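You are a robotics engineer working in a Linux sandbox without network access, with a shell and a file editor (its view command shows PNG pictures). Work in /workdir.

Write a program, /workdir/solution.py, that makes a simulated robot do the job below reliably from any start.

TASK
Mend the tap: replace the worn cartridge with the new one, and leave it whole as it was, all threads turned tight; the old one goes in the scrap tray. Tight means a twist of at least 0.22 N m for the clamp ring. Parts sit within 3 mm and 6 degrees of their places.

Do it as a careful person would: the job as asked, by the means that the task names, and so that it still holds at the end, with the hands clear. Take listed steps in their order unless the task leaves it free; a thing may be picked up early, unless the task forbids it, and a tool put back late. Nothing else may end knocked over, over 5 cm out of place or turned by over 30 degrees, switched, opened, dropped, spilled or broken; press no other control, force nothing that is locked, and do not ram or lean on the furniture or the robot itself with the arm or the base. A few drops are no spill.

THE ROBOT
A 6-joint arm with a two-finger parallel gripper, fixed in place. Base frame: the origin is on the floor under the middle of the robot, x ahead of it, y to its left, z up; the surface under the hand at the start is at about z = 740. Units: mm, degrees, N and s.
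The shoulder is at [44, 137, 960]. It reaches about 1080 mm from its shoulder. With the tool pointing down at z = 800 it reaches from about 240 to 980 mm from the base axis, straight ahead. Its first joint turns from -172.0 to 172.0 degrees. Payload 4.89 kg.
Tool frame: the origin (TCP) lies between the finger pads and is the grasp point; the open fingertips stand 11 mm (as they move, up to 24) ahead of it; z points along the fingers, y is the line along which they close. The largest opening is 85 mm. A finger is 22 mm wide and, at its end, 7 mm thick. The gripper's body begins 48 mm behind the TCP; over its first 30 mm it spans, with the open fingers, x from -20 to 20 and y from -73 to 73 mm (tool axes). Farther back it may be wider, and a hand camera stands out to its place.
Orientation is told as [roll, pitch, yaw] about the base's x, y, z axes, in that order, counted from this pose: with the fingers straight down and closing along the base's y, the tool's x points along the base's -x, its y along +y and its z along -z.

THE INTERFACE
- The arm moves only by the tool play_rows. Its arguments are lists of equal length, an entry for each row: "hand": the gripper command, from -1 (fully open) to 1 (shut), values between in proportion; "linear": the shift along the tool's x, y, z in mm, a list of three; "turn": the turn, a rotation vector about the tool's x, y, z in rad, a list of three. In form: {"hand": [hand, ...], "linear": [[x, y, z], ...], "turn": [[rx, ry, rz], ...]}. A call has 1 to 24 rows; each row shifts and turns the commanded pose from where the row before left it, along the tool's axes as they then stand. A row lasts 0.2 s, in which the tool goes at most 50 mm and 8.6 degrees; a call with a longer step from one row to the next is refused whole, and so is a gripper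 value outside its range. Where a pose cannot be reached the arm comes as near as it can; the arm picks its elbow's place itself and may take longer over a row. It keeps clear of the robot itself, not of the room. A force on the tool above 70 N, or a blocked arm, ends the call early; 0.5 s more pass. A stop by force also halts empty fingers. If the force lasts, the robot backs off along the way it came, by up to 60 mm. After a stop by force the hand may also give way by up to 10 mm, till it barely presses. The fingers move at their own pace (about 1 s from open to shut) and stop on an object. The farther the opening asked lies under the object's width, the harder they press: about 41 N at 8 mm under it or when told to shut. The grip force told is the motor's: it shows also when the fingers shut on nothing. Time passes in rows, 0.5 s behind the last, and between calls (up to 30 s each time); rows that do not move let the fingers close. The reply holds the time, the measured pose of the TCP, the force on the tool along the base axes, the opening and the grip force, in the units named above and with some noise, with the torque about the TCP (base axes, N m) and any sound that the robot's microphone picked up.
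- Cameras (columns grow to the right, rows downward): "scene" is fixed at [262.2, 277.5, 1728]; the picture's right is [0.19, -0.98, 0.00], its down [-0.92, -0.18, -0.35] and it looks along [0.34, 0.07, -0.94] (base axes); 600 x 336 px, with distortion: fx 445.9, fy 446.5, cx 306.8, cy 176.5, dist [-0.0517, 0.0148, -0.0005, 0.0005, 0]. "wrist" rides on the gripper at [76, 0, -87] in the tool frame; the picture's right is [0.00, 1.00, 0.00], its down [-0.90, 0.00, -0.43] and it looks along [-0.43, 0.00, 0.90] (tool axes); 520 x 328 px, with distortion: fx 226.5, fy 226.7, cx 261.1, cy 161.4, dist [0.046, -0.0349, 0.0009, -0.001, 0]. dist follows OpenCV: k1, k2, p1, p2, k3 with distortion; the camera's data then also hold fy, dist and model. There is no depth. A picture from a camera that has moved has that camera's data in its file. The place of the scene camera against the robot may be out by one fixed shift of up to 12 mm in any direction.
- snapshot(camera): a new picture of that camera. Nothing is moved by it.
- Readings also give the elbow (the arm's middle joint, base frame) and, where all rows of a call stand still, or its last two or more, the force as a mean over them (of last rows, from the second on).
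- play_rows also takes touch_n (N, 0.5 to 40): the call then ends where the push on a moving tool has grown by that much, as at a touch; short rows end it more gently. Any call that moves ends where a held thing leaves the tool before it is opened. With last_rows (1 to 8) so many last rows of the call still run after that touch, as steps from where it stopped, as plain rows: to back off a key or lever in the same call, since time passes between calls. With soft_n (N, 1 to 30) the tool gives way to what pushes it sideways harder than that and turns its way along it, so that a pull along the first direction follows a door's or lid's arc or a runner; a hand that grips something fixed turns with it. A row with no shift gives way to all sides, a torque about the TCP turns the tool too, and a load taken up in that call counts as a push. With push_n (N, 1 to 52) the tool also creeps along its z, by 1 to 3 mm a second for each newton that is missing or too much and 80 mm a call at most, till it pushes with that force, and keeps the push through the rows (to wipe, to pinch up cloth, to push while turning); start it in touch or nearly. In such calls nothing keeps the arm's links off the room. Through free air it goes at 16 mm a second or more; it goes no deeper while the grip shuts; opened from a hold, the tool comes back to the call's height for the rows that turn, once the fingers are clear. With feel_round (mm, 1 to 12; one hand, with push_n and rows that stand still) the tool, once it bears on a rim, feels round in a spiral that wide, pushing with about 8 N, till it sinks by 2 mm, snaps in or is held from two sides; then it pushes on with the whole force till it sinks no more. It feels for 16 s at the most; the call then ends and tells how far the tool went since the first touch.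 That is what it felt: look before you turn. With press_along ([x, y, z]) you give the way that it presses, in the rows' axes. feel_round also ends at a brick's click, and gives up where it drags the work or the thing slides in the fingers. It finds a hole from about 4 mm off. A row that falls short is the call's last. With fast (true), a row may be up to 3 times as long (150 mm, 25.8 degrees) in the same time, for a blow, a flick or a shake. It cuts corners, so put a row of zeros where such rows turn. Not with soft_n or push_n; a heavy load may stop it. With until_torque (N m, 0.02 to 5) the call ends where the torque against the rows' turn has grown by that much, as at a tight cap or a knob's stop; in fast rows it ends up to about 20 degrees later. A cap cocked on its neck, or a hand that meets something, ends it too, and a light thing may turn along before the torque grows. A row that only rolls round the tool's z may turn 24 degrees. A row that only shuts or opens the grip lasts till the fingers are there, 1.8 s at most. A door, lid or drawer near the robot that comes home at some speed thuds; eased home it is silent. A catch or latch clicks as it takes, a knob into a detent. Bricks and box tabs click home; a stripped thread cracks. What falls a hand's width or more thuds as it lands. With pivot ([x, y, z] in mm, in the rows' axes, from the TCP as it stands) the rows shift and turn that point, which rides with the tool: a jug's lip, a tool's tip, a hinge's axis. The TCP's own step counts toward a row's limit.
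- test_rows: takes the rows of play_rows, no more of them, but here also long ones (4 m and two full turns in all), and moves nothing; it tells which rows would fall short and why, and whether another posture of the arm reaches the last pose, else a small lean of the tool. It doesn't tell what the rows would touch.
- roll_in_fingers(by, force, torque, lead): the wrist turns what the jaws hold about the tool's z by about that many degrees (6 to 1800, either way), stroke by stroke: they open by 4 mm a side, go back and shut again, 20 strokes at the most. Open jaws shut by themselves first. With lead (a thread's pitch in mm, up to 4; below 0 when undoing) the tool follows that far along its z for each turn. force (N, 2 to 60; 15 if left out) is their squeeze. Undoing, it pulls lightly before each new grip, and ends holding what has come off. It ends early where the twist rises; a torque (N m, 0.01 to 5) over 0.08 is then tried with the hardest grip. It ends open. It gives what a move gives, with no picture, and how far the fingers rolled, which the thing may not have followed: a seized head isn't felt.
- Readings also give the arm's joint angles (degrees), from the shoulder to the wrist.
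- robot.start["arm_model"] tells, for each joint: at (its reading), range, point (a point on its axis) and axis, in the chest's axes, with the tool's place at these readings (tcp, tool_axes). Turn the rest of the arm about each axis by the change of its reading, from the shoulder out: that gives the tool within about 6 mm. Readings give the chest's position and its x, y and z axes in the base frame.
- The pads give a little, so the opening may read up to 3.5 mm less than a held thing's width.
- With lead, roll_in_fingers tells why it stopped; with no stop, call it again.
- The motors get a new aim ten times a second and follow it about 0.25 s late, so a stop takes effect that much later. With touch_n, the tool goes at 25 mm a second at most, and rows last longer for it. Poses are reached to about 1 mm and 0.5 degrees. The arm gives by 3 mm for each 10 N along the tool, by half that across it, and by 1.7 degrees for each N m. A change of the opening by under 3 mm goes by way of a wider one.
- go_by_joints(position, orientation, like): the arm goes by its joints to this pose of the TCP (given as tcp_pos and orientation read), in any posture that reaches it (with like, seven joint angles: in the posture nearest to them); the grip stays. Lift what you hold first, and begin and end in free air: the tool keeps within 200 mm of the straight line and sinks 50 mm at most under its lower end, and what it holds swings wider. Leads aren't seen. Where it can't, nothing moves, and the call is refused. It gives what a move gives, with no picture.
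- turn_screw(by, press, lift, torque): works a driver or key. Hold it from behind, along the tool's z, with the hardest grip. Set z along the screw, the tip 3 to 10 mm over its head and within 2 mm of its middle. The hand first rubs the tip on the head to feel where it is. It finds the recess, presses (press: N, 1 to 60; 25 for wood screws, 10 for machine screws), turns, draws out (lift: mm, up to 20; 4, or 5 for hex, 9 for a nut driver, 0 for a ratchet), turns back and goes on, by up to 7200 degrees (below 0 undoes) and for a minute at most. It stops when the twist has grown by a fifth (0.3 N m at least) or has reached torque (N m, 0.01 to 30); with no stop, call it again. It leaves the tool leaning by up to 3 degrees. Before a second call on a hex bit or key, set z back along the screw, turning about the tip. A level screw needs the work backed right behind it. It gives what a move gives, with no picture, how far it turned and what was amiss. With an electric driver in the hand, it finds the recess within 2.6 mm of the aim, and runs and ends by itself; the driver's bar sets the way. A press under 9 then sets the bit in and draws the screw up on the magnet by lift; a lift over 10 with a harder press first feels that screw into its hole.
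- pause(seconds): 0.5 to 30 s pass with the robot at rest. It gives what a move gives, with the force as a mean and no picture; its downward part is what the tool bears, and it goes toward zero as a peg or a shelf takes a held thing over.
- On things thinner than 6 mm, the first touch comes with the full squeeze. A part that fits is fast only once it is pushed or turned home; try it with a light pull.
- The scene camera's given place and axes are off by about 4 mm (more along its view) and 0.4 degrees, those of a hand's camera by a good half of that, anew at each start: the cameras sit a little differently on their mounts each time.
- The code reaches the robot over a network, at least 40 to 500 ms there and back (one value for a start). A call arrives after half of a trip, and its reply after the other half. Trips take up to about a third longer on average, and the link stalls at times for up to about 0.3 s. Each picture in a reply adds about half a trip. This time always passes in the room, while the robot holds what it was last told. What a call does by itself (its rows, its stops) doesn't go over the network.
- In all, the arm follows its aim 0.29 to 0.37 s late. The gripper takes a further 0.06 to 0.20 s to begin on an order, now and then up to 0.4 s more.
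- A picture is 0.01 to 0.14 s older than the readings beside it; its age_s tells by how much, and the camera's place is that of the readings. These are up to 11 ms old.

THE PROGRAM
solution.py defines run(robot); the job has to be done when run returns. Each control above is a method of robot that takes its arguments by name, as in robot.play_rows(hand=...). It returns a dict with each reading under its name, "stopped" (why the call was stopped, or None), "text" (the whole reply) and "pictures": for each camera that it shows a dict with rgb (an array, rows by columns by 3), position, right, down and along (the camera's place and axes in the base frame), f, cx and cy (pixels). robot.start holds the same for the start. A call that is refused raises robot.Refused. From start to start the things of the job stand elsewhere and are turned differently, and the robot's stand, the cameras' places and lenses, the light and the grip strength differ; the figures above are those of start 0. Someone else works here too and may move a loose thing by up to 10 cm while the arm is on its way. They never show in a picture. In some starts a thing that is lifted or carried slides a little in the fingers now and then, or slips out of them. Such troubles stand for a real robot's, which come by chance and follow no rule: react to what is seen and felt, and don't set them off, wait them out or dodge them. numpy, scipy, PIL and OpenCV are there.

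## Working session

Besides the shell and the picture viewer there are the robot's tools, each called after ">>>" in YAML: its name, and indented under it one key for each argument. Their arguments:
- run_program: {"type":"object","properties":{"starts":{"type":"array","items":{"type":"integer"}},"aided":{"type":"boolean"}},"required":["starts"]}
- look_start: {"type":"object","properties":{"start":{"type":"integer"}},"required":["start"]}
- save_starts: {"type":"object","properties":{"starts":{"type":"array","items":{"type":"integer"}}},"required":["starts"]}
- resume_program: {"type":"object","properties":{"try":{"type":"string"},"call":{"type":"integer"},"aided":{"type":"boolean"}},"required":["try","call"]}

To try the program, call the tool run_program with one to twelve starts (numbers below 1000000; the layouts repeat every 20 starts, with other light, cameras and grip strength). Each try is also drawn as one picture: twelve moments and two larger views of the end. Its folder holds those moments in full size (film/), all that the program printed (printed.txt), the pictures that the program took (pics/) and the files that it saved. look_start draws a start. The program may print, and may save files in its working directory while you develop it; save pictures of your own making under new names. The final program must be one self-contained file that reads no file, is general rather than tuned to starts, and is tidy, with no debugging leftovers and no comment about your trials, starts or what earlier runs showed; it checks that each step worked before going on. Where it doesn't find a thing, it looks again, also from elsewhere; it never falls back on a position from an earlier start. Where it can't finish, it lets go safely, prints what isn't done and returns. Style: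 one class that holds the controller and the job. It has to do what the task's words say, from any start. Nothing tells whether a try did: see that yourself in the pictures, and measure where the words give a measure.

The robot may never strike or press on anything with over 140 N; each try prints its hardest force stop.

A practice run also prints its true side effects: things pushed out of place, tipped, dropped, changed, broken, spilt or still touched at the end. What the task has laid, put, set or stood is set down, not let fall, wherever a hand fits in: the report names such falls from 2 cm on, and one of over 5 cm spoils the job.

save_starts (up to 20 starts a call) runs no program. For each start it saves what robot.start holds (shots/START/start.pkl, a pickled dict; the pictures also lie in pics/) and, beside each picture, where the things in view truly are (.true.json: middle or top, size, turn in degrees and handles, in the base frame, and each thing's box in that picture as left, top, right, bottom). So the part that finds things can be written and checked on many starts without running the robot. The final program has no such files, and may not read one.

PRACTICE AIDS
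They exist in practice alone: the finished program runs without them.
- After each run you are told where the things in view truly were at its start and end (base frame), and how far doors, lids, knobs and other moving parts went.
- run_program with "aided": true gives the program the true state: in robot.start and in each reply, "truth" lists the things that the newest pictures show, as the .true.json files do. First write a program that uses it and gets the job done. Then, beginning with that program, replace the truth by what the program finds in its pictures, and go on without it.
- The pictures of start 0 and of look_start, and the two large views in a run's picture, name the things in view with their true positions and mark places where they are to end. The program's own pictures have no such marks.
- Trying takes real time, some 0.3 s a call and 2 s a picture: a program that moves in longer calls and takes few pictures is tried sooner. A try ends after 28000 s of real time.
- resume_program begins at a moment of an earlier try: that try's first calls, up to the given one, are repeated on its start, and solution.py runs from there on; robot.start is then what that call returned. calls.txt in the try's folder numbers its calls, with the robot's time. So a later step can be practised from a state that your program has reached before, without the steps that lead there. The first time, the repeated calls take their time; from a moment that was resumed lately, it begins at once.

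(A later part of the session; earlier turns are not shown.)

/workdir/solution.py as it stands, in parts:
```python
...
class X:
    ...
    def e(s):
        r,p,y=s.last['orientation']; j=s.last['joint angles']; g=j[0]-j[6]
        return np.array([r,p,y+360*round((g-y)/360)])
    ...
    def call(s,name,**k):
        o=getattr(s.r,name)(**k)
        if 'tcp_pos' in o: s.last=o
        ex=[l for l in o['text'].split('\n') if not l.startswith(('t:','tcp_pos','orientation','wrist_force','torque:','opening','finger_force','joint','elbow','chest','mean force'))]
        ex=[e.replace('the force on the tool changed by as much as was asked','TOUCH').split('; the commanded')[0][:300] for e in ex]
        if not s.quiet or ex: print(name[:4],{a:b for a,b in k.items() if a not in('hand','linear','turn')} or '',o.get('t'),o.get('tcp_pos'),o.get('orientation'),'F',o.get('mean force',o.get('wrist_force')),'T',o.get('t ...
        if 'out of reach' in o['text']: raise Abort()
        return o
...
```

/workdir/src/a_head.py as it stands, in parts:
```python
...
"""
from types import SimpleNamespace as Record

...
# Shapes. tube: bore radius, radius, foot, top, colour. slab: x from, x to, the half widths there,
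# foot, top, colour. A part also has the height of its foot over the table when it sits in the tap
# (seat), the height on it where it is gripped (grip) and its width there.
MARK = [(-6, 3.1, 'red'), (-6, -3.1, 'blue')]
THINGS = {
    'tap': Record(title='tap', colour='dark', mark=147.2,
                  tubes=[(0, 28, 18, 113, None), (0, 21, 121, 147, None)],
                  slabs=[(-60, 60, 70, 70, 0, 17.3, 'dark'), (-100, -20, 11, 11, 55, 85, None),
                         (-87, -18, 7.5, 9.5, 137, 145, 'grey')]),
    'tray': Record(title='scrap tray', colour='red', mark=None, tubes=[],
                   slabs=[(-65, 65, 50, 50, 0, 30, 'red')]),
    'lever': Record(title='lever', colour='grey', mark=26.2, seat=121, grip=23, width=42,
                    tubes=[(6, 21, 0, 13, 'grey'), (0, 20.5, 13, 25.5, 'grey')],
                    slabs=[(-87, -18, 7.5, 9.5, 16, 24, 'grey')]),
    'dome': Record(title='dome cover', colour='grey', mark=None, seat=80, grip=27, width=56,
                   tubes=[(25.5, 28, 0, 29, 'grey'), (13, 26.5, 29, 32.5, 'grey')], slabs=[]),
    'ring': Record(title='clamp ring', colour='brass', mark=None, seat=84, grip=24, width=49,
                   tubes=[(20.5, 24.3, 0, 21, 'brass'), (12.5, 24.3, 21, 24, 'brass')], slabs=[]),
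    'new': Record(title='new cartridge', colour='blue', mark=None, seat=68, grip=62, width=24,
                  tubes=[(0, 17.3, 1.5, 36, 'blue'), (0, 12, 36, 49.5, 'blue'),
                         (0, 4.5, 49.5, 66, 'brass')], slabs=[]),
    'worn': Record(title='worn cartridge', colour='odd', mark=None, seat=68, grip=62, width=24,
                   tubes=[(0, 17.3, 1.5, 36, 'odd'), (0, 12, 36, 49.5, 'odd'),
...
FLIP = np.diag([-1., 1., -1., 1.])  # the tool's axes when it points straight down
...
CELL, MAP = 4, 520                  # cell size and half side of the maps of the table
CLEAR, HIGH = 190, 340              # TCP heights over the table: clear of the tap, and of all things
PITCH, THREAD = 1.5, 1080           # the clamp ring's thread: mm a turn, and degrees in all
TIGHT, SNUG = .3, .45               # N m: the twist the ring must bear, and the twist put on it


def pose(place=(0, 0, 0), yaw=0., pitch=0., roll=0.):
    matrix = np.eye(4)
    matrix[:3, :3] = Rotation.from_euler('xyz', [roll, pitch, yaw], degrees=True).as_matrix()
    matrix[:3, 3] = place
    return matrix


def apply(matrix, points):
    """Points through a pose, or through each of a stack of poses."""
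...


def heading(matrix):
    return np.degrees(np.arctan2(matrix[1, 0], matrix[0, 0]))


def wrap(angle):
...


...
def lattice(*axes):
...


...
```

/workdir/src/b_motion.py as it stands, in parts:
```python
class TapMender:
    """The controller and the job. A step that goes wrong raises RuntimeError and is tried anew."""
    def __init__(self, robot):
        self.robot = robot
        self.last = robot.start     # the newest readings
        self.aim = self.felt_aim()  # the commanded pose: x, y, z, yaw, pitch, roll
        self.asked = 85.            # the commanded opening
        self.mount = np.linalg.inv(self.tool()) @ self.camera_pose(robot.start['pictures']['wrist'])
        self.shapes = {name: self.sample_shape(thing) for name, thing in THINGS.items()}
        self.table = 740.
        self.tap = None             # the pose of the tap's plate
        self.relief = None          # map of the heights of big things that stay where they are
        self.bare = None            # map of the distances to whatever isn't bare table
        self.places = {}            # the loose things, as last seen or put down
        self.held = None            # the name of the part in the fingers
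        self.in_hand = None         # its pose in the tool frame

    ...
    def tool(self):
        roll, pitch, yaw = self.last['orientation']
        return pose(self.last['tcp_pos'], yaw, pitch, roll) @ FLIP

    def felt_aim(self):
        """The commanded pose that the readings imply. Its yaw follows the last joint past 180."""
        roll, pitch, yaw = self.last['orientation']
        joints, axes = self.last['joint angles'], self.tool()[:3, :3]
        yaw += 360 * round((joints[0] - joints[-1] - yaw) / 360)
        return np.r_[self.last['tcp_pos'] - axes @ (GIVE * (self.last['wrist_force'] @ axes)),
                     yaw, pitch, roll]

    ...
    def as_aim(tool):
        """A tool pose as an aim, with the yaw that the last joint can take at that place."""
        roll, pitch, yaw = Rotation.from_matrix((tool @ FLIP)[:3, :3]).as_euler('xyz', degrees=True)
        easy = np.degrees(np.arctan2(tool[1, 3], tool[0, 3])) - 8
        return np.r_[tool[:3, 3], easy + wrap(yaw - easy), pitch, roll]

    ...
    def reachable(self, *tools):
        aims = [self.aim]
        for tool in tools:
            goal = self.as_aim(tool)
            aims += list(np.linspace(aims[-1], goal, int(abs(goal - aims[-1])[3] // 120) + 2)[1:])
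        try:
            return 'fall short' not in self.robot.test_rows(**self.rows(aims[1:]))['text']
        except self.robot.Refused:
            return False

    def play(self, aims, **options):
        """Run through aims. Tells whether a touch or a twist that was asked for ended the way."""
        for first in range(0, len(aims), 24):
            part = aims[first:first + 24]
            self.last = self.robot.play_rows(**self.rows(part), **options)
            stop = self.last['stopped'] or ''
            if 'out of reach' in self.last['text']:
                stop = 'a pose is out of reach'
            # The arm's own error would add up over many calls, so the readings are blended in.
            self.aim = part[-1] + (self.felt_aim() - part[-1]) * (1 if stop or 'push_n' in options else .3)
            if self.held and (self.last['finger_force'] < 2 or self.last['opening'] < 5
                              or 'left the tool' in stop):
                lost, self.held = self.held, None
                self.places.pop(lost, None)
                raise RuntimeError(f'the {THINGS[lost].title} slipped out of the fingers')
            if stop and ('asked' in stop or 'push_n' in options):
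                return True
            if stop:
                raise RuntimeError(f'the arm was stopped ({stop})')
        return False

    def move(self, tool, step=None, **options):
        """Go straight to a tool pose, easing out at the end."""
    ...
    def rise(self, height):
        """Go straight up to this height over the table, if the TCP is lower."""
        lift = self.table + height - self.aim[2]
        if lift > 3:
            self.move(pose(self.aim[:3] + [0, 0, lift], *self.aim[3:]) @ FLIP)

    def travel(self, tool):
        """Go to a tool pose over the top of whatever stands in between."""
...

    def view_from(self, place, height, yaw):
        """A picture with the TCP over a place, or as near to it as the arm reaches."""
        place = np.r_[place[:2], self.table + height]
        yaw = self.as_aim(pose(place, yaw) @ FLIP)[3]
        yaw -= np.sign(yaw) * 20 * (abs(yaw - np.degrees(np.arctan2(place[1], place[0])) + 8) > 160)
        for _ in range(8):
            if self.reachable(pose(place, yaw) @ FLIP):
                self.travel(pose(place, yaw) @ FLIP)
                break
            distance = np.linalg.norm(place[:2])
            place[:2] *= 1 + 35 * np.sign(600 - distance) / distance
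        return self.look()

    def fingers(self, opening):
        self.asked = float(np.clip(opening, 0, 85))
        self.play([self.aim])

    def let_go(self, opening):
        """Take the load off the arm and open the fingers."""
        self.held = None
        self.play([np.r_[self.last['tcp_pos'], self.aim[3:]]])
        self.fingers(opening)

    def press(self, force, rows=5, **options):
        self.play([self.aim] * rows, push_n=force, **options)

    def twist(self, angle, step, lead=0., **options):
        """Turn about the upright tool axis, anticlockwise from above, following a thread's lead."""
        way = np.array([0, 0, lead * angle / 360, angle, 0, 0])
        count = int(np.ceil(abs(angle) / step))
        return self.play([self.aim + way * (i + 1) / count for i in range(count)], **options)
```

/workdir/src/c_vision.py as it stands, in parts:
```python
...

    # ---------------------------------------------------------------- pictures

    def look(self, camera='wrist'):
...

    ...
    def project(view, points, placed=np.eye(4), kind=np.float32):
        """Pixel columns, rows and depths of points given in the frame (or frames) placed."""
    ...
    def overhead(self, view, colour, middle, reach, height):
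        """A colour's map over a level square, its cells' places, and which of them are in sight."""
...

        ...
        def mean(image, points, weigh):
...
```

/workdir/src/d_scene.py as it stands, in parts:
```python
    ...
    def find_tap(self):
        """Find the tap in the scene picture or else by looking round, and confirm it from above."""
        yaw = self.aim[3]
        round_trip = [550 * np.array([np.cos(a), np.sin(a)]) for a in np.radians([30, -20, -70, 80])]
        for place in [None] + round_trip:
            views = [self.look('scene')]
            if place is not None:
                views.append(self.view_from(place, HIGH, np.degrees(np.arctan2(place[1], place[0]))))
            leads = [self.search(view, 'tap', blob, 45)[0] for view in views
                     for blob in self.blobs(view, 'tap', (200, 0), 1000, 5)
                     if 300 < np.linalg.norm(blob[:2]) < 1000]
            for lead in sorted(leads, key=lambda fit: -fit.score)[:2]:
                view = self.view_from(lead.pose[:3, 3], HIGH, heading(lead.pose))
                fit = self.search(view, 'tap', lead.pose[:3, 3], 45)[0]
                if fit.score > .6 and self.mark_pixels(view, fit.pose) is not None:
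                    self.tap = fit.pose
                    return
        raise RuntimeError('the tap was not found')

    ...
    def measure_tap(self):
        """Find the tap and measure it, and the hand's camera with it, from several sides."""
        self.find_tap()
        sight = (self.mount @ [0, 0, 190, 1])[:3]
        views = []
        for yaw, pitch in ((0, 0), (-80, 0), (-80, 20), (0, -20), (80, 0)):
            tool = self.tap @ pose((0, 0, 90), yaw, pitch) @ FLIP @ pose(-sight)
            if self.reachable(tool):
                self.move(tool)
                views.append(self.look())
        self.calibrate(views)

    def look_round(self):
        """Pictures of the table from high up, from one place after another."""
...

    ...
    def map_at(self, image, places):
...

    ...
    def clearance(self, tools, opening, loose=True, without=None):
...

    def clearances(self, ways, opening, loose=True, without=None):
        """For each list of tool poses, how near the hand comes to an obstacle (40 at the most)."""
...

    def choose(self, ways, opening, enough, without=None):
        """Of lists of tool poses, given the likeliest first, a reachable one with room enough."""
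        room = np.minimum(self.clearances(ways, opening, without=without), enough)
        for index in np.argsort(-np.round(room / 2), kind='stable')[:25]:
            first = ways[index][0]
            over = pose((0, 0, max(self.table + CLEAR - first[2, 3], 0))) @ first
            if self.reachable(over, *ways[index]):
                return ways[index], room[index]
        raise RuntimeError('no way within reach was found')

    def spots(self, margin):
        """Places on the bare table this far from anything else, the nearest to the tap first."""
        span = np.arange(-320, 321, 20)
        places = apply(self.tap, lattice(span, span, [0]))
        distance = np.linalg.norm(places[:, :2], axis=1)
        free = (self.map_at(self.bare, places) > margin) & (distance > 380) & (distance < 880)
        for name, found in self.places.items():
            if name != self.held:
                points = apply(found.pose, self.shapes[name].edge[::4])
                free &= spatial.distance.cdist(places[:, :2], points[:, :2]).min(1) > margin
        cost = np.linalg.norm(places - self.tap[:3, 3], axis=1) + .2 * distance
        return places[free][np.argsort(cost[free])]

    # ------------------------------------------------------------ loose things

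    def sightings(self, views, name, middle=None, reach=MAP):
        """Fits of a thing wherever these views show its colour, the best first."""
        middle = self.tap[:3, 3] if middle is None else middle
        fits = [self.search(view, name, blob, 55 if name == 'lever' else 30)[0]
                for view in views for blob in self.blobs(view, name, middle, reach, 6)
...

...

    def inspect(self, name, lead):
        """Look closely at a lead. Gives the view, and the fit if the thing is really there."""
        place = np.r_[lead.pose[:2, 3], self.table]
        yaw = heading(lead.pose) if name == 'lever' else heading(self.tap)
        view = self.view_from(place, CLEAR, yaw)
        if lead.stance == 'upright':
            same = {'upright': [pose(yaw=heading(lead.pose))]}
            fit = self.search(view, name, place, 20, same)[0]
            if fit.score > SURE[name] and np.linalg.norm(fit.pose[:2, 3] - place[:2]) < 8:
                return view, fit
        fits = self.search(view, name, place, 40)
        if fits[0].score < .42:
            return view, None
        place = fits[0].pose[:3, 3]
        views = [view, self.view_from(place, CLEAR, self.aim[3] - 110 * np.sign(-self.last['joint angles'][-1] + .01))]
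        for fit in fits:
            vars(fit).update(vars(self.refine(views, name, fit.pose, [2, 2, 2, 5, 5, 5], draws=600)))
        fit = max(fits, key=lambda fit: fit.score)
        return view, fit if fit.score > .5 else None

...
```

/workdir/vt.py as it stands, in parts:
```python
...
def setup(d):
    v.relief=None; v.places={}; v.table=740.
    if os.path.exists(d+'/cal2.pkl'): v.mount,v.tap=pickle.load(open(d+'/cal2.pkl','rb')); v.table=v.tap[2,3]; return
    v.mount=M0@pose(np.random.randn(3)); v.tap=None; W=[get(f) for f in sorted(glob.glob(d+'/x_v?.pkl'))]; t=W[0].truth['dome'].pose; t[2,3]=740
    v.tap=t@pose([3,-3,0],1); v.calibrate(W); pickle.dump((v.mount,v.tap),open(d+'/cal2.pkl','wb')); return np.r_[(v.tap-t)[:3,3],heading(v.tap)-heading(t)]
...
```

```bash
cd /workdir; cat > src/e_job.py <<'E'
    # ---------------------------------------------------------------- handling

    def grasp(self, name, placed, tool, width):
        """Come down on a part with open fingers, grip it gently, and check it by its width."""
        title = THINGS[name].title
        if self.move(tool, step=5, touch_n=7):
            raise RuntimeError(f'the fingers met something on their way to the {title}')
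        self.fingers(width - 4)
        if self.last['finger_force'] < 3 or self.last['opening'] > width + 4:
            raise RuntimeError(f'the {title} is not between the fingers')
        self.held, self.in_hand = name, np.linalg.inv(tool) @ placed
        self.places.pop(name, None)

    def grips(self, name, fit):
        """Ways to grip a loose part, the best first. tilt: the hand's pitch and roll to put it down."""
        thing, axis = THINGS[name], fit.pose[:3, 2]
        across = thing.tubes[0][1] * 2
        any_yaw = heading(self.tap) + SWINGS
        if name == 'lever':
            any_yaw = heading(fit.pose) + np.array([0, 25, -25, 180, 155, -155])
        if fit.stance == 'upright':
            place = fit.pose[:3, 3] + [0, 0, thing.grip]
            return [Record(tool=pose(place, yaw) @ FLIP, width=thing.width, tilt=(0, 0)) for yaw in any_yaw]
        footward = np.degrees(np.arctan2(-axis[1], -axis[0]))
        height = min(thing.tubes[-1][3], 40) / 2
        if fit.stance == 'over':
            height -= 5
            turning = [heading(fit.pose) + 180] if name == 'lever' else any_yaw
            options = ([(yaw, -30, across, (60, 0)) for yaw in turning]
                       + [(yaw, 0, across, (0, 0)) for yaw in any_yaw])
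        elif name == 'lever':
            options = [(footward + side * 90, pitch, 26, (pitch, side * 48))
                       for pitch in (0, 20, -20) for side in (1, -1)]
        else:
            height += 5
            options = [(footward, -30, across, (60, 0))] + [
                (footward + turn, pitch, across, (pitch, 0)) for pitch in (0, 30) for turn in (0, 180)]
        place = apply(fit.pose, [[0, 0, height]])[0]
        return [Record(tool=pose(place, yaw, pitch) @ FLIP @ pose((0, 0, -10)), width=width, tilt=tilt)
                for yaw, pitch, width, tilt in options]

    def pick(self, name, fit):
        """Pick up a loose part, after a last look from close by. Gives the grip that was used."""
        grips = self.grips(name, fit)
        ways = [[raised(grip.tool, height) for height in (90, 45, 20, 0)] for grip in grips]
        grip = grips[self.choose(ways, grips[0].width + 16, 12, without=name)]
        self.asked = grip.width + 16
        self.travel(raised(grip.tool, 45))
        close = self.refine([self.look()], name, fit.pose, [1.5, 1.5, 0, 0, 0, 0])
        shift = pose(close.pose[:3, 3] - fit.pose[:3, 3])
        if close.score < fit.score - .2 or np.linalg.norm(shift[:3, 3]) > 5:
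            raise RuntimeError(f'the {THINGS[name].title} is not where it was seen')
        tool = shift @ grip.tool
        upright = fit.stance == 'upright' and name != 'lever'
        self.grasp(name, tool @ FLIP @ pose((0, 0, -THINGS[name].grip)) if upright else close.pose,
                   tool, grip.width)
        self.move(raised(tool, 25), step=12)
        return grip

    def set_down(self, tilt=(0, 0), places=None):
        """Put the held part down, on bare table if no places are given, with the hand at this tilt."""
        name, lean = self.held, self.aim[4:].copy()
        self.rise(CLEAR)
        points = apply(pose((0, 0, 0), 0, *tilt) @ FLIP @ self.in_hand, self.shapes[name].edge)
        hanging = name == 'lever' and points[:, 2].min() < -70
        steep = abs(np.array(tilt)).max() > 40
        if places is None:
            places = self.spots(90 if hanging else 70 if steep or name == 'lever' else 50)
        ways = []
        for place in places:
            if steep:
                yaws = easy_yaw(place) + np.array([85, -65, 60, -45]) - 90 * np.sign(tilt[1])
            else:
                yaws = heading(self.tap) + SWINGS[:7] + heading(self.in_hand @ FLIP) * (name == 'lever')
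            for yaw in yaws:
                tool = pose(place - [0, 0, points[:, 2].min()], yaw, *tilt) @ FLIP
                hover = pose(np.r_[place[:2], self.table + CLEAR], yaw, *lean) @ FLIP
                # A lever that hangs handle down is laid flat by leading its hub round the handle's tip.
                arc = [pose(pose(yaw=yaw)[:3, :3] @ [110 * np.sin(a), 0, 88 * (np.cos(a) - 1)]) @ tool
                       for a in np.radians(np.arange(8, 81, 8)) if hanging]
                wrist = (tool @ [0, 0, -280, 1])[:2]
                if not steep or np.linalg.norm(wrist - self.tap[:2, 3]) > 280:
                    ways.append([hover, raised(tool, 45), tool, *arc])
        hover, above, tool, *arc = ways[self.choose(ways[:150], self.last['opening'] + 16, 24)]
        self.travel(hover)
        self.move(above)
        if not self.move(raised(tool, -12), step=4, touch_n=4) or self.aim[2] > tool[2, 3] + 35:
            raise RuntimeError(f'the {THINGS[name].title} did not come to rest where it should')
        if arc:
            drop = self.aim[2] - tool[2, 3]
            self.play([self.as_aim(raised(step, drop)) for step in arc], touch_n=14)
        placed = self.tool() @ self.in_hand
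        self.let_go()
        stance = 'upright' if placed[2, 2] > .9 else 'other'
        self.places[name] = Record(pose=placed, stance=stance)

    def pull_off(self, name, fit):
        """Grip a part on the tap, unscrew it if it is the ring, and lift it off."""
        thing = THINGS[name]
        yaw = {'ring': easy_yaw(self.tap[:3, 3]) - STROKE / 2, 'lever': heading(fit.pose)}
        placed = pose(np.r_[self.tap[:2, 3], fit.pose[2, 3]], yaw.get(name, heading(self.tap)))
        tool = raised(placed, thing.grip) @ FLIP
        self.asked = thing.width + 20
        self.travel(raised(tool, 50))
        self.grasp(name, placed, tool, thing.width)
        self.fitted.discard(name)
        self.fingers(0)
        if name == 'ring':
            self.unscrew()
        else:
            self.move(raised(tool, 6), step=3)
        self.fingers(thing.width - 4)
        self.move(raised(self.aimed(), 30), step=10)

    def fetch(self, name):
        """Get a part into the fingers, upright. One that lies otherwise is turned up step by step."""
        for _ in range(8):
            fit = self.locate(name)
            if fit.stance == 'fitted':
                self.pull_off(name, fit)
                self.set_down()
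                continue
            tilt = self.pick(name, fit).tilt
            if fit.stance == 'upright' and abs(heading(self.in_hand @ FLIP)) < 40:
                return
            self.set_down(tilt)
        raise RuntimeError(f'the {THINGS[name].title} could not be stood up')

    def check_hold(self):
        """Make sure that the held part hasn't slid in the fingers; allow for a slight turn of the lever."""
        view, name = self.look(), self.held
        placed = view.tool @ self.in_hand
        fit = self.refine([view], name, placed, [3, .3, 4, 1, 4, 4 * (name == 'lever')],
                          frame=view.tool @ FLIP, draws=600)
        turned = placed @ pose(yaw=wrap(heading(fit.pose) - heading(placed)) * (name == 'lever'))
        shown = [self.project(view, self.shapes[name].edge, each)[:2] for each in (fit.pose, turned)]
        if fit.score < THINGS[name].sure or np.hypot(*np.subtract(*shown)).mean() > 8:
            raise RuntimeError(f'the {THINGS[name].title} has slid in the fingers')
        self.in_hand = np.linalg.inv(view.tool) @ turned

    def insert(self, name):
        """Lower the held part into its seat, feeling for the way in, and push it home."""
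        seat = self.seat(name)
        if name == 'ring':
            seat = pose(seat[:3, 3] + [0, 0, PITCH * THREAD / 360], easy_yaw(seat[:3, 3]) + STROKE / 2)
        goal = seat @ np.linalg.inv(self.in_hand)
        self.travel(raised(goal, self.table + CLEAR - goal[2, 3]))
        self.check_hold()
        goal = seat @ np.linalg.inv(self.in_hand)
        self.move(raised(goal, 38))
        self.move(raised(goal, -3), step=3, touch_n=5)
        self.fingers(0)

        def gap():
            return self.last['tcp_pos'][2] - goal[2, 3]

        self.press(8)
        if gap() > 2.2:
            self.press(12, rows=3, feel_round=5)
        if gap() < 7 and name != 'ring':
            self.press(18)
        if gap() > 2.5:
            raise RuntimeError(f'the {THINGS[name].title} stands {gap():.0f} mm over its seat')

    # ---------------------------------------------------------- the clamp ring

    def regrip(self, yaw):
        """Let go of the ring, turn the wrist to this yaw, and grip the ring hard again."""
        ring = THINGS['ring']
        self.fingers(ring.width + 11)
        if abs(yaw - self.aim[3]) > 5:
            self.twist(yaw - self.aim[3], 23)
        height = ring.grip + PITCH * np.clip(THREAD - self.threaded, 0, THREAD) / 360
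        self.move(pose(self.seat('ring')[:3, 3] + [0, 0, height], yaw) @ FLIP)
        self.fingers(0)
        if abs(self.last['opening'] - ring.width) > 5:
            raise RuntimeError('the clamp ring is not between the fingers')

    def turn_ring(self, angle, step, **options):
        """Turn the ring, clockwise below 0, and keep count. Tells whether a twist ended the turn."""
        start = self.aim[3]
        stopped = self.twist(angle, step, PITCH, **options)
        self.threaded += start - self.aim[3]
        return stopped

    def unscrew(self):
        """Undo the ring stroke by stroke till a light pull lifts it."""
        self.held, start = None, self.aim[3]
        for _ in range(8):
            self.turn_ring(STROKE, 20)
            if self.threaded < -60:
                rest = self.aimed()
                self.move(raised(rest, 6), step=3)
                self.play([self.aim] * 3)
                if self.last['wrist_force'][2] > -3.5:
                    self.held, self.threaded = 'ring', 0
                    return
                self.move(rest, step=3)
            self.regrip(start)
        raise RuntimeError('the clamp ring does not come off')

    def screw_on(self):
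        """Run the ring down, slowly near the end, draw it tight, and try it with a fresh grip."""
        self.held, start = None, self.aim[3]
        self.move(raised(self.aimed(), .8))
        while self.threaded < THREAD + 2 * STROKE:
            room = STROKE - (start - self.aim[3])
            if room < 30:
                self.regrip(start)
                room = STROKE
            step = 12.5 if self.threaded + room < THREAD - 120 else 2.5
            if self.turn_ring(-min(room, 24 * step), step, until_torque=TIGHT):
                self.regrip(min(self.aim[3] + 45, start))
                self.turn_ring(-24, 1, until_torque=SNUG)
                self.regrip(self.aim[3])
                if self.turn_ring(-14, 1, until_torque=TIGHT):
                    if self.threaded < THREAD - 150:
                        raise RuntimeError('the clamp ring binds before it is down')
                    return
        raise RuntimeError('the clamp ring does not draw tight')

    # ----------------------------------------------------------------- the job

    def take_off(self, name):
        """Take a part off the tap and put it aside; if it has fallen, find where it is."""
        fit = self.locate(name)
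        if fit.stance == 'fitted':
            self.pull_off(name, fit)
            self.set_down()
            if self.locate(name).stance == 'fitted':
                raise RuntimeError(f'the {THINGS[name].title} is still on the tap')

    def scrap(self):
        fit = self.locate('worn')
        if fit.stance == 'fitted':
            self.pull_off('worn', fit)
        else:
            self.pick('worn', fit)
        tilt = tuple(self.aim[4:].round())
        tray = self.locate('tray').pose
        self.set_down(tilt, apply(tray, [(x, 0, 3) for x in (0, 15, -15)]))

    def put_on(self, name):
        """Fetch a part, fit it, and see that it sits as it should."""
        self.fetch(name)
        self.insert(name)
        if name == 'ring':
            self.screw_on()
        self.let_go()
        fit = self.on_tap(name, leniency=.08)
        if fit is None or fit.pose[2, 3] > self.seat(name)[2, 3] + 4:
            raise RuntimeError(f'the {THINGS[name].title} does not sit in its place')
        if name == 'lever' and abs(wrap(heading(fit.pose) - heading(self.tap))) > 3.5:
            raise RuntimeError('the lever is not in line with the spout')
        self.fitted.add(name)

    def back_off(self):
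        """After a step went wrong: put down what is held, open the fingers and rise."""
        def lower():
            self.move(raised(self.aimed(), self.table - self.aim[2]), step=4, touch_n=5)

        for action in (lambda: self.set_down(tuple(self.aim[4:].round())), lower):
            with suppress(RuntimeError, self.robot.Refused):
                if self.held:
                    action()
        for action in (self.let_go, lambda: self.rise(CLEAR)):
            with suppress(RuntimeError, self.robot.Refused):
                action()

    def mend(self):
        steps = [('find and measure the tap', self.measure_tap), ('look over the table', self.survey)]
        steps += [(f'take off the {THINGS[name].title}', partial(self.take_off, name))
                  for name in ('lever', 'dome', 'ring')]
        steps += [('put the worn cartridge in the scrap tray', self.scrap)]
        steps += [(f'fit the {THINGS[name].title}', partial(self.put_on, name))
                  for name in ('new', 'ring', 'dome', 'lever')]
        failures = 0
        while steps and failures < TRIES:
            try:
                steps[0][1]()
                print(f'Done: {steps.pop(0)[0]}.')
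                failures = 0
            except (RuntimeError, self.robot.Refused) as trouble:
                print(f'Trying to {steps[0][0]}: {trouble}.')
                failures += 1
                self.back_off()
        with suppress(RuntimeError, self.robot.Refused):
            self.rise(HIGH)
        print('Not done: ' + '; '.join(title for title, _ in steps) + '.' if steps else 'The tap is mended.')


def run(robot):
    TapMender(robot).mend()
E
python - <<'E'
import re
def sub(f,a,b,n=1):
    s=open(f).read(); assert s.count(a)>=1,(f,a); open(f,'w').write(s.replace(a,b) if n==0 else s.replace(a,b,n))
A='src/a_head.py'
sub(A,"from types import","from contextlib import suppress\nfrom functools import partial\nfrom types import")
sub(A,"# foot, top, colour. A part also has the height of its foot over the table when it sits in the tap\n# (seat), the height on it where it is gripped (grip) and its width there.",
"# foot, top, colour. sure: the likeness from which it counts as seen. A part also has the height of\n# its foot over the table when it sits in the tap (seat), the height on it where it is gripped\n# (grip) and its width there.")
sub(A,"mark=147.2,\n","mark=147.2, sure=.6,\n")
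sub(A,"mark=None, tubes=[],","mark=None, sure=.48, tubes=[],")
sub(A,"mark=26.2,","mark=26.2, sure=.58,")
sub(A,"mark=None, seat=80","mark=None, sure=.58, seat=80")
sub(A,"mark=None, seat=84","mark=None, sure=.6, seat=84")
sub(A,"'blue', mark=None, seat=68","'blue', mark=None, sure=.6, seat=68")
sub(A,"'odd', mark=None, seat=68","'odd', mark=None, sure=.48, seat=68")
sub(A,"TIGHT, SNUG = .3, .45 ","STROKE = 300                        # degrees that the wrist turns the ring with one grip\nTIGHT, SNUG = .3, .45 ")
sub(A,"the twist put on it\n","the twist put on it\nSWINGS = np.array([0, 30, -30, 60, -60, 90, -90, 120, -120, 150, -150, 180])\nTRIES = 6                           # for each step of the job\n")
sub(A,"def heading(matrix):",'''def raised(matrix, height):
    return pose((0, 0, height)) @ matrix


def easy_yaw(place):
    """The hand's yaw at which, over this place, the last joint is in the middle of its range."""
    return np.degrees(np.arctan2(place[1], place[0])) - 10


def heading(matrix):''')
B='src/b_motion.py'
sub(B,"        self.held = None            # the name","        self.fitted = {'lever', 'dome', 'ring', 'worn'}  # the parts that sit in their places\n        self.threaded = THREAD      # how many degrees the ring is screwed on\n        self.held = None            # the name")
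sub(B,"        easy = np.degrees(np.arctan2(tool[1, 3], tool[0, 3])) - 8\n","        easy = easy_yaw(tool[:3, 3])\n")
sub(B,"    def felt_aim(self):","    def aimed(self):\n        return pose(self.aim[:3], *self.aim[3:]) @ FLIP\n\n    def felt_aim(self):")
sub(B,"            self.move(pose(self.aim[:3] + [0, 0, lift], *self.aim[3:]) @ FLIP)","            self.move(raised(self.aimed(), lift))")
s=open(B).read()
s=s.replace(s[s.index("    def view_from"):s.index("    def fingers")],'''    def view_from(self, place, height, yaw):
        """A picture with the TCP over a place, or as near to it as the arm gets."""
        place = np.r_[place[:2], self.table + height]
        for _ in range(12):
            tool = pose(place, easy_yaw(place) + np.clip(wrap(yaw - easy_yaw(place)), -155, 155)) @ FLIP
            distance = np.linalg.norm(place[:2])
            if self.relief is not None and self.clearance([tool], self.asked, loose=False) < 12:
                place[2] += 40
            elif not self.reachable(tool):
                place[:2] *= 1 + 35 * np.sign(600 - distance) / distance
            else:
                self.travel(tool)
                break
        return self.look()

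''')
s=s.replace(s[s.index("    def let_go"):s.index("    def press")],'''    def let_go(self):
        """Take the load off the arm, open the fingers, and draw them back along themselves."""
        self.held = None
        self.play([np.r_[self.last['tcp_pos'], self.aim[3:]]])
        self.fingers(self.last['opening'] + 16)
        self.move(self.aimed() @ pose((0, 0, -45)), step=15)

''')
s=s.replace("        way = np.array([0, 0, lead * angle / 360, angle, 0, 0])\n","        self.aim[4:] = 0\n        way = np.array([0, 0, lead * angle / 360, angle, 0, 0])\n")
open(B,'w').write(s)
D='src/d_scene.py'
s=open(D).read()
s=s.replace("if fit.score > .6 and self.mark","if fit.score > THINGS['tap'].sure and self.mark").replace("[0, 0, 190, 1]","[0, 0, 197, 1]")
s=s.replace(s[s.index("    def choose"):s.index("    # ------------------------------------------------------------ loose things")],'''    def choose(self, ways, opening, enough, without=None):
        """Of lists of tool poses, given the best first, the index of a reachable one with room enough."""
        room = np.minimum(self.clearances(ways, opening, without=without), enough)
        order = [index for index in np.argsort(-np.round(room / 2), kind='stable')
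                 if abs(self.as_aim(ways[index][0])[3] - easy_yaw(ways[index][0][:3, 3])) < 158]
        for index in order[:30]:
            first = ways[index][0]
            if self.reachable(raised(first, max(self.table + CLEAR - first[2, 3], 0)), *ways[index][:4]):
                return index
        raise RuntimeError('no way within reach was found')

    def spots(self, margin):
        """Places where the table is bare this far round, as a new picture shows too; the nearest first."""
        view = self.look()
        column, row, _ = self.project(view, self.shapes[self.held].edge, view.tool @ self.in_hand)
        cv2.fillConvexPoly(view.depth, cv2.convexHull(np.int32(np.c_[column, row])), 0)
        wood, _, seen = self.overhead(view, 'wood', self.tap[:2, 3], MAP, self.table)
        bare = CELL * ndimage.distance_transform_edt(~ndimage.binary_opening(seen & (wood < .3), iterations=2))
        span = np.arange(-340, 341, 20)
        places = apply(self.tap, lattice(span, span, [0]))
        distance = np.linalg.norm(places[:, :2], axis=1)
        free = (self.map_at(np.minimum(bare, self.bare), places) > margin) & (abs(distance - 630) < 230)
        for name, found in self.places.items():
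            points = apply(found.pose, self.shapes[name].edge[::4])
            free &= spatial.distance.cdist(places[:, :2], points[:, :2]).min(1) > margin
        cost = np.linalg.norm(places[:, :2] - self.aim[:2], axis=1) + .3 * abs(distance - 600)
        return places[free][np.argsort(cost[free])][:40]

''')
s=s[:s.index("    def inspect")]+'''    def seat(self, name):
        return raised(self.tap, THINGS[name].seat)

    def on_tap(self, name, leniency=0.):
        """Look at the tap from above. Gives a part's fit if it is there, seated or askew."""
        view = self.view_from(self.tap[:3, 3], CLEAR, heading(self.tap))
        seat, turn = self.seat(name), name == 'lever'
        fit = self.refine([view], name, seat, [0, 0, 2, 0, 0, 3 * turn], frame=self.tap)
        if fit.score < THINGS[name].sure - leniency or fit.pose[2, 3] < seat[2, 3] - 5:
            fit = max((self.refine([view], name, raised(seat, height) @ pose(yaw=yaw),
                                   [3, 3, 5, 8, 8, 12 * turn], frame=self.tap, draws=600)
                       for height in (3, 15, 30) for yaw in SWINGS[:12 if turn else 1]),
                      key=lambda fit: fit.score * (fit.pose[2, 3] > seat[2, 3] - 9))
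            fit.pose[2, 3] = max(fit.pose[2, 3], seat[2, 3])
            if fit.score < THINGS[name].sure + .02:
                return None
        fit.stance = 'fitted'
        return fit

    def inspect(self, name, lead):
        """Look closely at a lead. Gives the view, and the fit if the thing is really there."""
        place = np.r_[lead.pose[:2, 3], self.table]
        view = self.view_from(place, CLEAR, heading(lead.pose if name == 'lever' else self.tap))
        if lead is self.places.get(name) and lead.stance == 'upright':
            fit = self.search(view, name, place, 20, {'upright': [pose(yaw=heading(lead.pose))]})[0]
            if fit.score > THINGS[name].sure and np.linalg.norm(fit.pose[:2, 3] - place[:2]) < 10:
                return view, fit
        fits = self.search(view, name, place, 45)
        if fits[0].score < .42:
            return view, None
        aside = 110 if self.aim[3] < easy_yaw(place) else -110
        views = [view, self.view_from(fits[0].pose[:3, 3], CLEAR, self.aim[3] + aside)]
        for fit in fits:
            vars(fit).update(vars(self.refine(views, name, fit.pose, [2, 2, 2, 4, 4, 4], draws=600)))
        fit = max(fits, key=lambda fit: fit.score)
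        return view, fit if fit.score > THINGS[name].sure - .1 else None

    def locate(self, name):
        """Where a thing is now: it is looked for at its last place, near it, then all round."""
        def leads():
            if last:
                yield last
                yield from self.sightings([view], name, last.pose[:3, 3], 160)[:2]
            yield from self.sightings(list(self.look_round()), name)[:4]
            yield from self.sightings([self.look('scene')], name)[:2]

        if name in self.fitted:
            return Record(pose=self.seat(name), stance='fitted')
        last = self.places.get(name)
        if not last and name != 'tray':
            fit = self.on_tap(name)
            if fit:
                return fit
        for lead in leads():
            view, fit = self.inspect(name, lead)
            if fit:
                self.places[name] = fit
                return fit
        self.places.pop(name, None)
        raise RuntimeError(f'the {THINGS[name].title} was not found')

'''
open(D,'w').write(s)
E
cat > dev.py <<'E'


# ======================================================================= development harness
import pickle, time, traceback, builtins
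np.set_printoptions(suppress=True, linewidth=250, precision=1)
def log(*a):
    with open('log.txt', 'a') as f: builtins.print(*a, file=f)
def print(*a):
    log('>>>>', *a)
    if not str(a[0]).startswith('Done'): builtins.print(*a)
class Proxy:
    def __init__(s, r): s.r = r; s.start = r.start; s.Refused = r.Refused; s.n = 0; s.m = None; s.drop = None; s.calls = 0
    def test_rows(s, **k):
        s.calls += 1; o = s.r.test_rows(**k)
        if 'fall short' in o['text']: log('      test: short', o['text'][:140].replace('\n', ' '))
        return o
    def play_rows(s, **k):
        s.calls += 1
        if s.drop and s.m.held == s.drop[0] and s.drop[1](s.m) and len(k['hand']) > 3:
            log('      INJECTED DROP', s.m.held); s.drop = s.drop[2] if len(s.drop) > 2 else None
            j = len(k['hand']) // 3; k['hand'] = k['hand'][:j] + [1 - min(s.m.last['opening'] + 14, 85) / 42.5] * (len(k['hand']) - j)
        o = s.r.play_rows(**k)
        ex = [l for l in o['text'].split('\n') if not l.startswith(('t:', 'tcp_pos', 'orientation', 'wrist_force', 'torque:', 'opening', 'finger_force', 'joint', 'elbow', 'chest', 'mean force'))]
        ex = [e.replace('the force on the tool changed by as much as was asked', 'TOUCH').split('; the commanded')[0][:200] for e in ex]
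        p = np.array(o['tcp_pos']); m = s.m
        if m.tap is not None: p = (np.linalg.inv(m.tap) @ np.r_[p, 1])[:3]
        log('      #%d' % s.calls, len(k['hand']), {a: b for a, b in k.items() if a not in ('hand', 'linear', 'turn')} or '', 't', o['t'], p, o['orientation'], 'F', o['wrist_force'], 'Tz', o['torque'][2], 'w', o['opening'], o['finger_force'], ex or '')
        return o
    def snapshot(s, camera):
        s.calls += 1; o = s.r.snapshot(camera=camera); s.n += 1; m = s.m
        pickle.dump(dict(pic=o['pictures'][camera], p=m.tool()[:3, 3], R=m.tool()[:3, :3], truth=o.get('truth'), opening=m.last['opening'], held=m.held, in_hand=m.in_hand), open('x_%03d.pkl' % s.n, 'wb'))
        log('      #%d picture' % s.calls, s.n, camera, [(t['name'][:6], (np.linalg.inv(m.tap) @ np.r_[t['centre'], 1])[:3].round(1).tolist(), t['yaw'], t['tilt']) for t in o.get('truth') or [] if m.tap is not None and 'tilt' in t and 'centre' in t and any(w in t['name'] for w in ('lever', 'dome', 'ring', 'cartr'))] or '')
        return o
class Dev(TapMender):
    def show(s, f):
        if f is None: return 'None'
        r = np.linalg.inv(s.tap) @ f.pose if s.tap is not None else f.pose
        return '%s %.2f %s yaw %.1f tilt %.0f' % (getattr(f, 'stance', ''), getattr(f, 'score', 0), r[:3, 3], heading(r), np.degrees(np.arccos(np.clip(r[2, 2], -1, 1))))
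    def locate(s, name):
        log('  locate', name); f = super().locate(name); log('  located', name, s.show(f)); return f
    def inspect(s, name, lead):
        log('   inspect', name, s.show(lead)); v, f = super().inspect(name, lead); log('   ->', s.show(f)); return v, f
    def on_tap(s, name, **k):
        f = super().on_tap(name, **k); log('   on_tap', name, s.show(f)); return f
    def search(s, *a, **k):
        s.deep = getattr(s, 'deep', 0) + 1; f = super().search(*a, **k); s.deep -= 1
        log('     search', a[1], ' | '.join(s.show(x) for x in f)); return f
    def refine(s, views, name, placed, *a, **k):
        f = super().refine(views, name, placed, *a, **k)
        if not getattr(s, 'deep', 0):
            px = np.hypot(*np.subtract(*[s.project(views[0], s.shapes[name].edge, e)[:2] for e in (f.pose, placed)])).mean()
            log('     refine', name, len(views), s.show(f), 'px %.1f' % px)
        return f
    def choose(s, ways, opening, enough, without=None):
        i = super().choose(ways, opening, enough, without); log('    choose', i, 'of', len(ways), 'room %.0f' % s.clearance(ways[i], opening, without=without)); return i
    def survey(s):
        super().survey(); pickle.dump((s.mount, s.tap), open('cal2.pkl', 'wb')); pickle.dump((s.bare, s.relief, {k: vars(v) for k, v in s.places.items()}), open('map.pkl', 'wb'))
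        log('  tap', s.tap[:3, 3], heading(s.tap), {k: s.show(v) for k, v in s.places.items()})
    def back_off(s):
        log(traceback.format_exc()[-700:]); super().back_off()
    def screw_on(s):
        try: super().screw_on()
        finally: log('  threaded', s.threaded)
def run(robot):
    p = Proxy(robot); m = p.m = Dev(p)
    if 'plan' in globals(): plan(p, m)
    t0 = time.process_time()
    try: m.mend()
    finally: log('end t', m.last['t'], 'cpu %.0f' % (time.process_time() - t0), 'calls', p.calls, 'pictures', p.n)
E
cat > mk.sh <<'E'
#!/bin/bash
# mk.sh final | dev [plan file]
cd /workdir; cat src/a_head.py src/b_motion.py src/c_vision.py src/d_scene.py src/e_job.py > solution.py
if [ "$1" = dev ]; then cat dev.py $2 >> solution.py; fi
python -c "import ast;ast.parse(open('solution.py').read())"; wc -l solution.py
E
chmod +x mk.sh; ./mk.sh dev; python -m pyflakes solution.py 2>&1 | head
```

```text
1170 solution.py
python3.13: No module named pyflakes
```

>>> run_program:
  starts: [0,1,2,3]
  aided: true

```text
start 0: the program ran to its end; ended at 483 s after 278 calls; force stops 0; side effects: none; picture: runs/017_start0/film.png
truly, at the start (base frame, mm): new cartridge middle [598.0, 253.0, 773.0], turned -26.0 degrees; dome cover middle [580.0, 450.0, 837.0], turned -90.0 degrees; tap lever middle [546.0, 450.0, 874.0], turned -90.0 degrees; mixer scrap top [595.0, 140.0, 744.0], turned -90.0 degrees; scrap tray middle [595.0, 140.0, 755.0], turned -90.0 degrees
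truly, at the end (base frame, mm): dome cover middle [580.0, 450.0, 837.0], turned 6.0 degrees; tap lever middle [546.0, 450.0, 874.0], turned -91.0 degrees; worn cartridge middle [595.0, 140.0, 777.0], turned -90.0 degrees; mixer scrap top [595.0, 140.0, 744.0], turned -90.0 degrees; tap leaflet middle [890.0, 431.0, 873.0], turned -85.0 degrees
Trying to fit the lever: the lever has slid in the fingers.
The tap is mended.

start 1: the program ran to its end; ended at 616 s after 310 calls; force stops 0; side effects: none; picture: runs/017_start1/film.png
truly, at the start (base frame, mm): new cartridge middle [648.0, 248.0, 773.0], turned -122.0 degrees; dome cover middle [580.0, 350.0, 837.0], turned -90.0 degrees; tap lever middle [546.0, 350.0, 874.0], turned -90.0 degrees; mixer scrap top [645.0, 100.0, 744.0], turned -96.0 degrees
truly, at the end (base frame, mm): dome cover middle [580.0, 350.0, 837.0], turned -122.0 degrees; tap lever middle [546.0, 349.0, 874.0], turned -89.0 degrees; worn cartridge middle [646.0, 100.0, 777.0], turned -89.0 degrees; mixer scrap top [645.0, 100.0, 744.0], turned -96.0 degrees; tap leaflet middle [872.0, 397.0, 873.0], turned -95.0 degrees; scrap tray middle [645.0, 100.0, 755.0], turned -96.0 degrees
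Trying to fit the lever: the lever is not where it was seen.
Trying to fit the lever: the lever did not come to rest where it should.
The tap is mended.

start 2: the program ran to its end; ended at 469 s after 265 calls; force stops 0; side effects: none; picture: runs/017_start2/film.png
truly, at the start (base frame, mm): new cartridge middle [562.0, 253.0, 773.0], turned 141.0 degrees; dome cover middle [580.0, 400.0, 837.0], turned -90.0 degrees; tap lever middle [546.0, 400.0, 874.0], turned -90.0 degrees; mixer scrap top [595.0, 90.0, 744.0], turned -90.0 degrees
truly, at the end (base frame, mm): dome cover middle [580.0, 400.0, 837.0], turned -59.0 degrees; tap lever middle [547.0, 400.0, 874.0], turned -89.0 degrees; worn cartridge middle [597.0, 90.0, 777.0], turned -90.0 degrees; mixer scrap top [595.0, 90.0, 744.0], turned -90.0 degrees; tap leaflet middle [816.0, 493.0, 873.0], turned -76.0 degrees
Trying to take off the dome cover: the dome cover slipped out of the fingers.
The tap is mended.

start 3: the program ran to its end; ended at 524 s after 297 calls; force stops 0; side effects: none; picture: runs/017_start3/film.png
truly, at the start (base frame, mm): new cartridge middle [564.0, 349.0, 773.0], turned 18.0 degrees; dome cover middle [630.0, 500.0, 837.0], turned -90.0 degrees; tap lever middle [596.0, 500.0, 874.0], turned -90.0 degrees; mixer scrap top [725.0, 261.0, 744.0], turned -16.0 degrees; scrap tray middle [725.0, 261.0, 755.0], turned -16.0 degrees
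truly, at the end (base frame, mm): dome cover middle [630.0, 500.0, 837.0], turned -90.0 degrees; tap lever middle [596.0, 500.0, 874.0], turned -90.0 degrees; worn cartridge middle [726.0, 262.0, 777.0], turned -90.0 degrees; mixer scrap top [725.0, 261.0, 744.0], turned -16.0 degrees; tap leaflet middle [941.0, 440.0, 873.0], turned -94.0 degrees; scrap tray middle [725.0, 261.0, 755.0], turned -16.0 degrees
Trying to take off the lever: the lever slipped out of the fingers.
The tap is mended.
```

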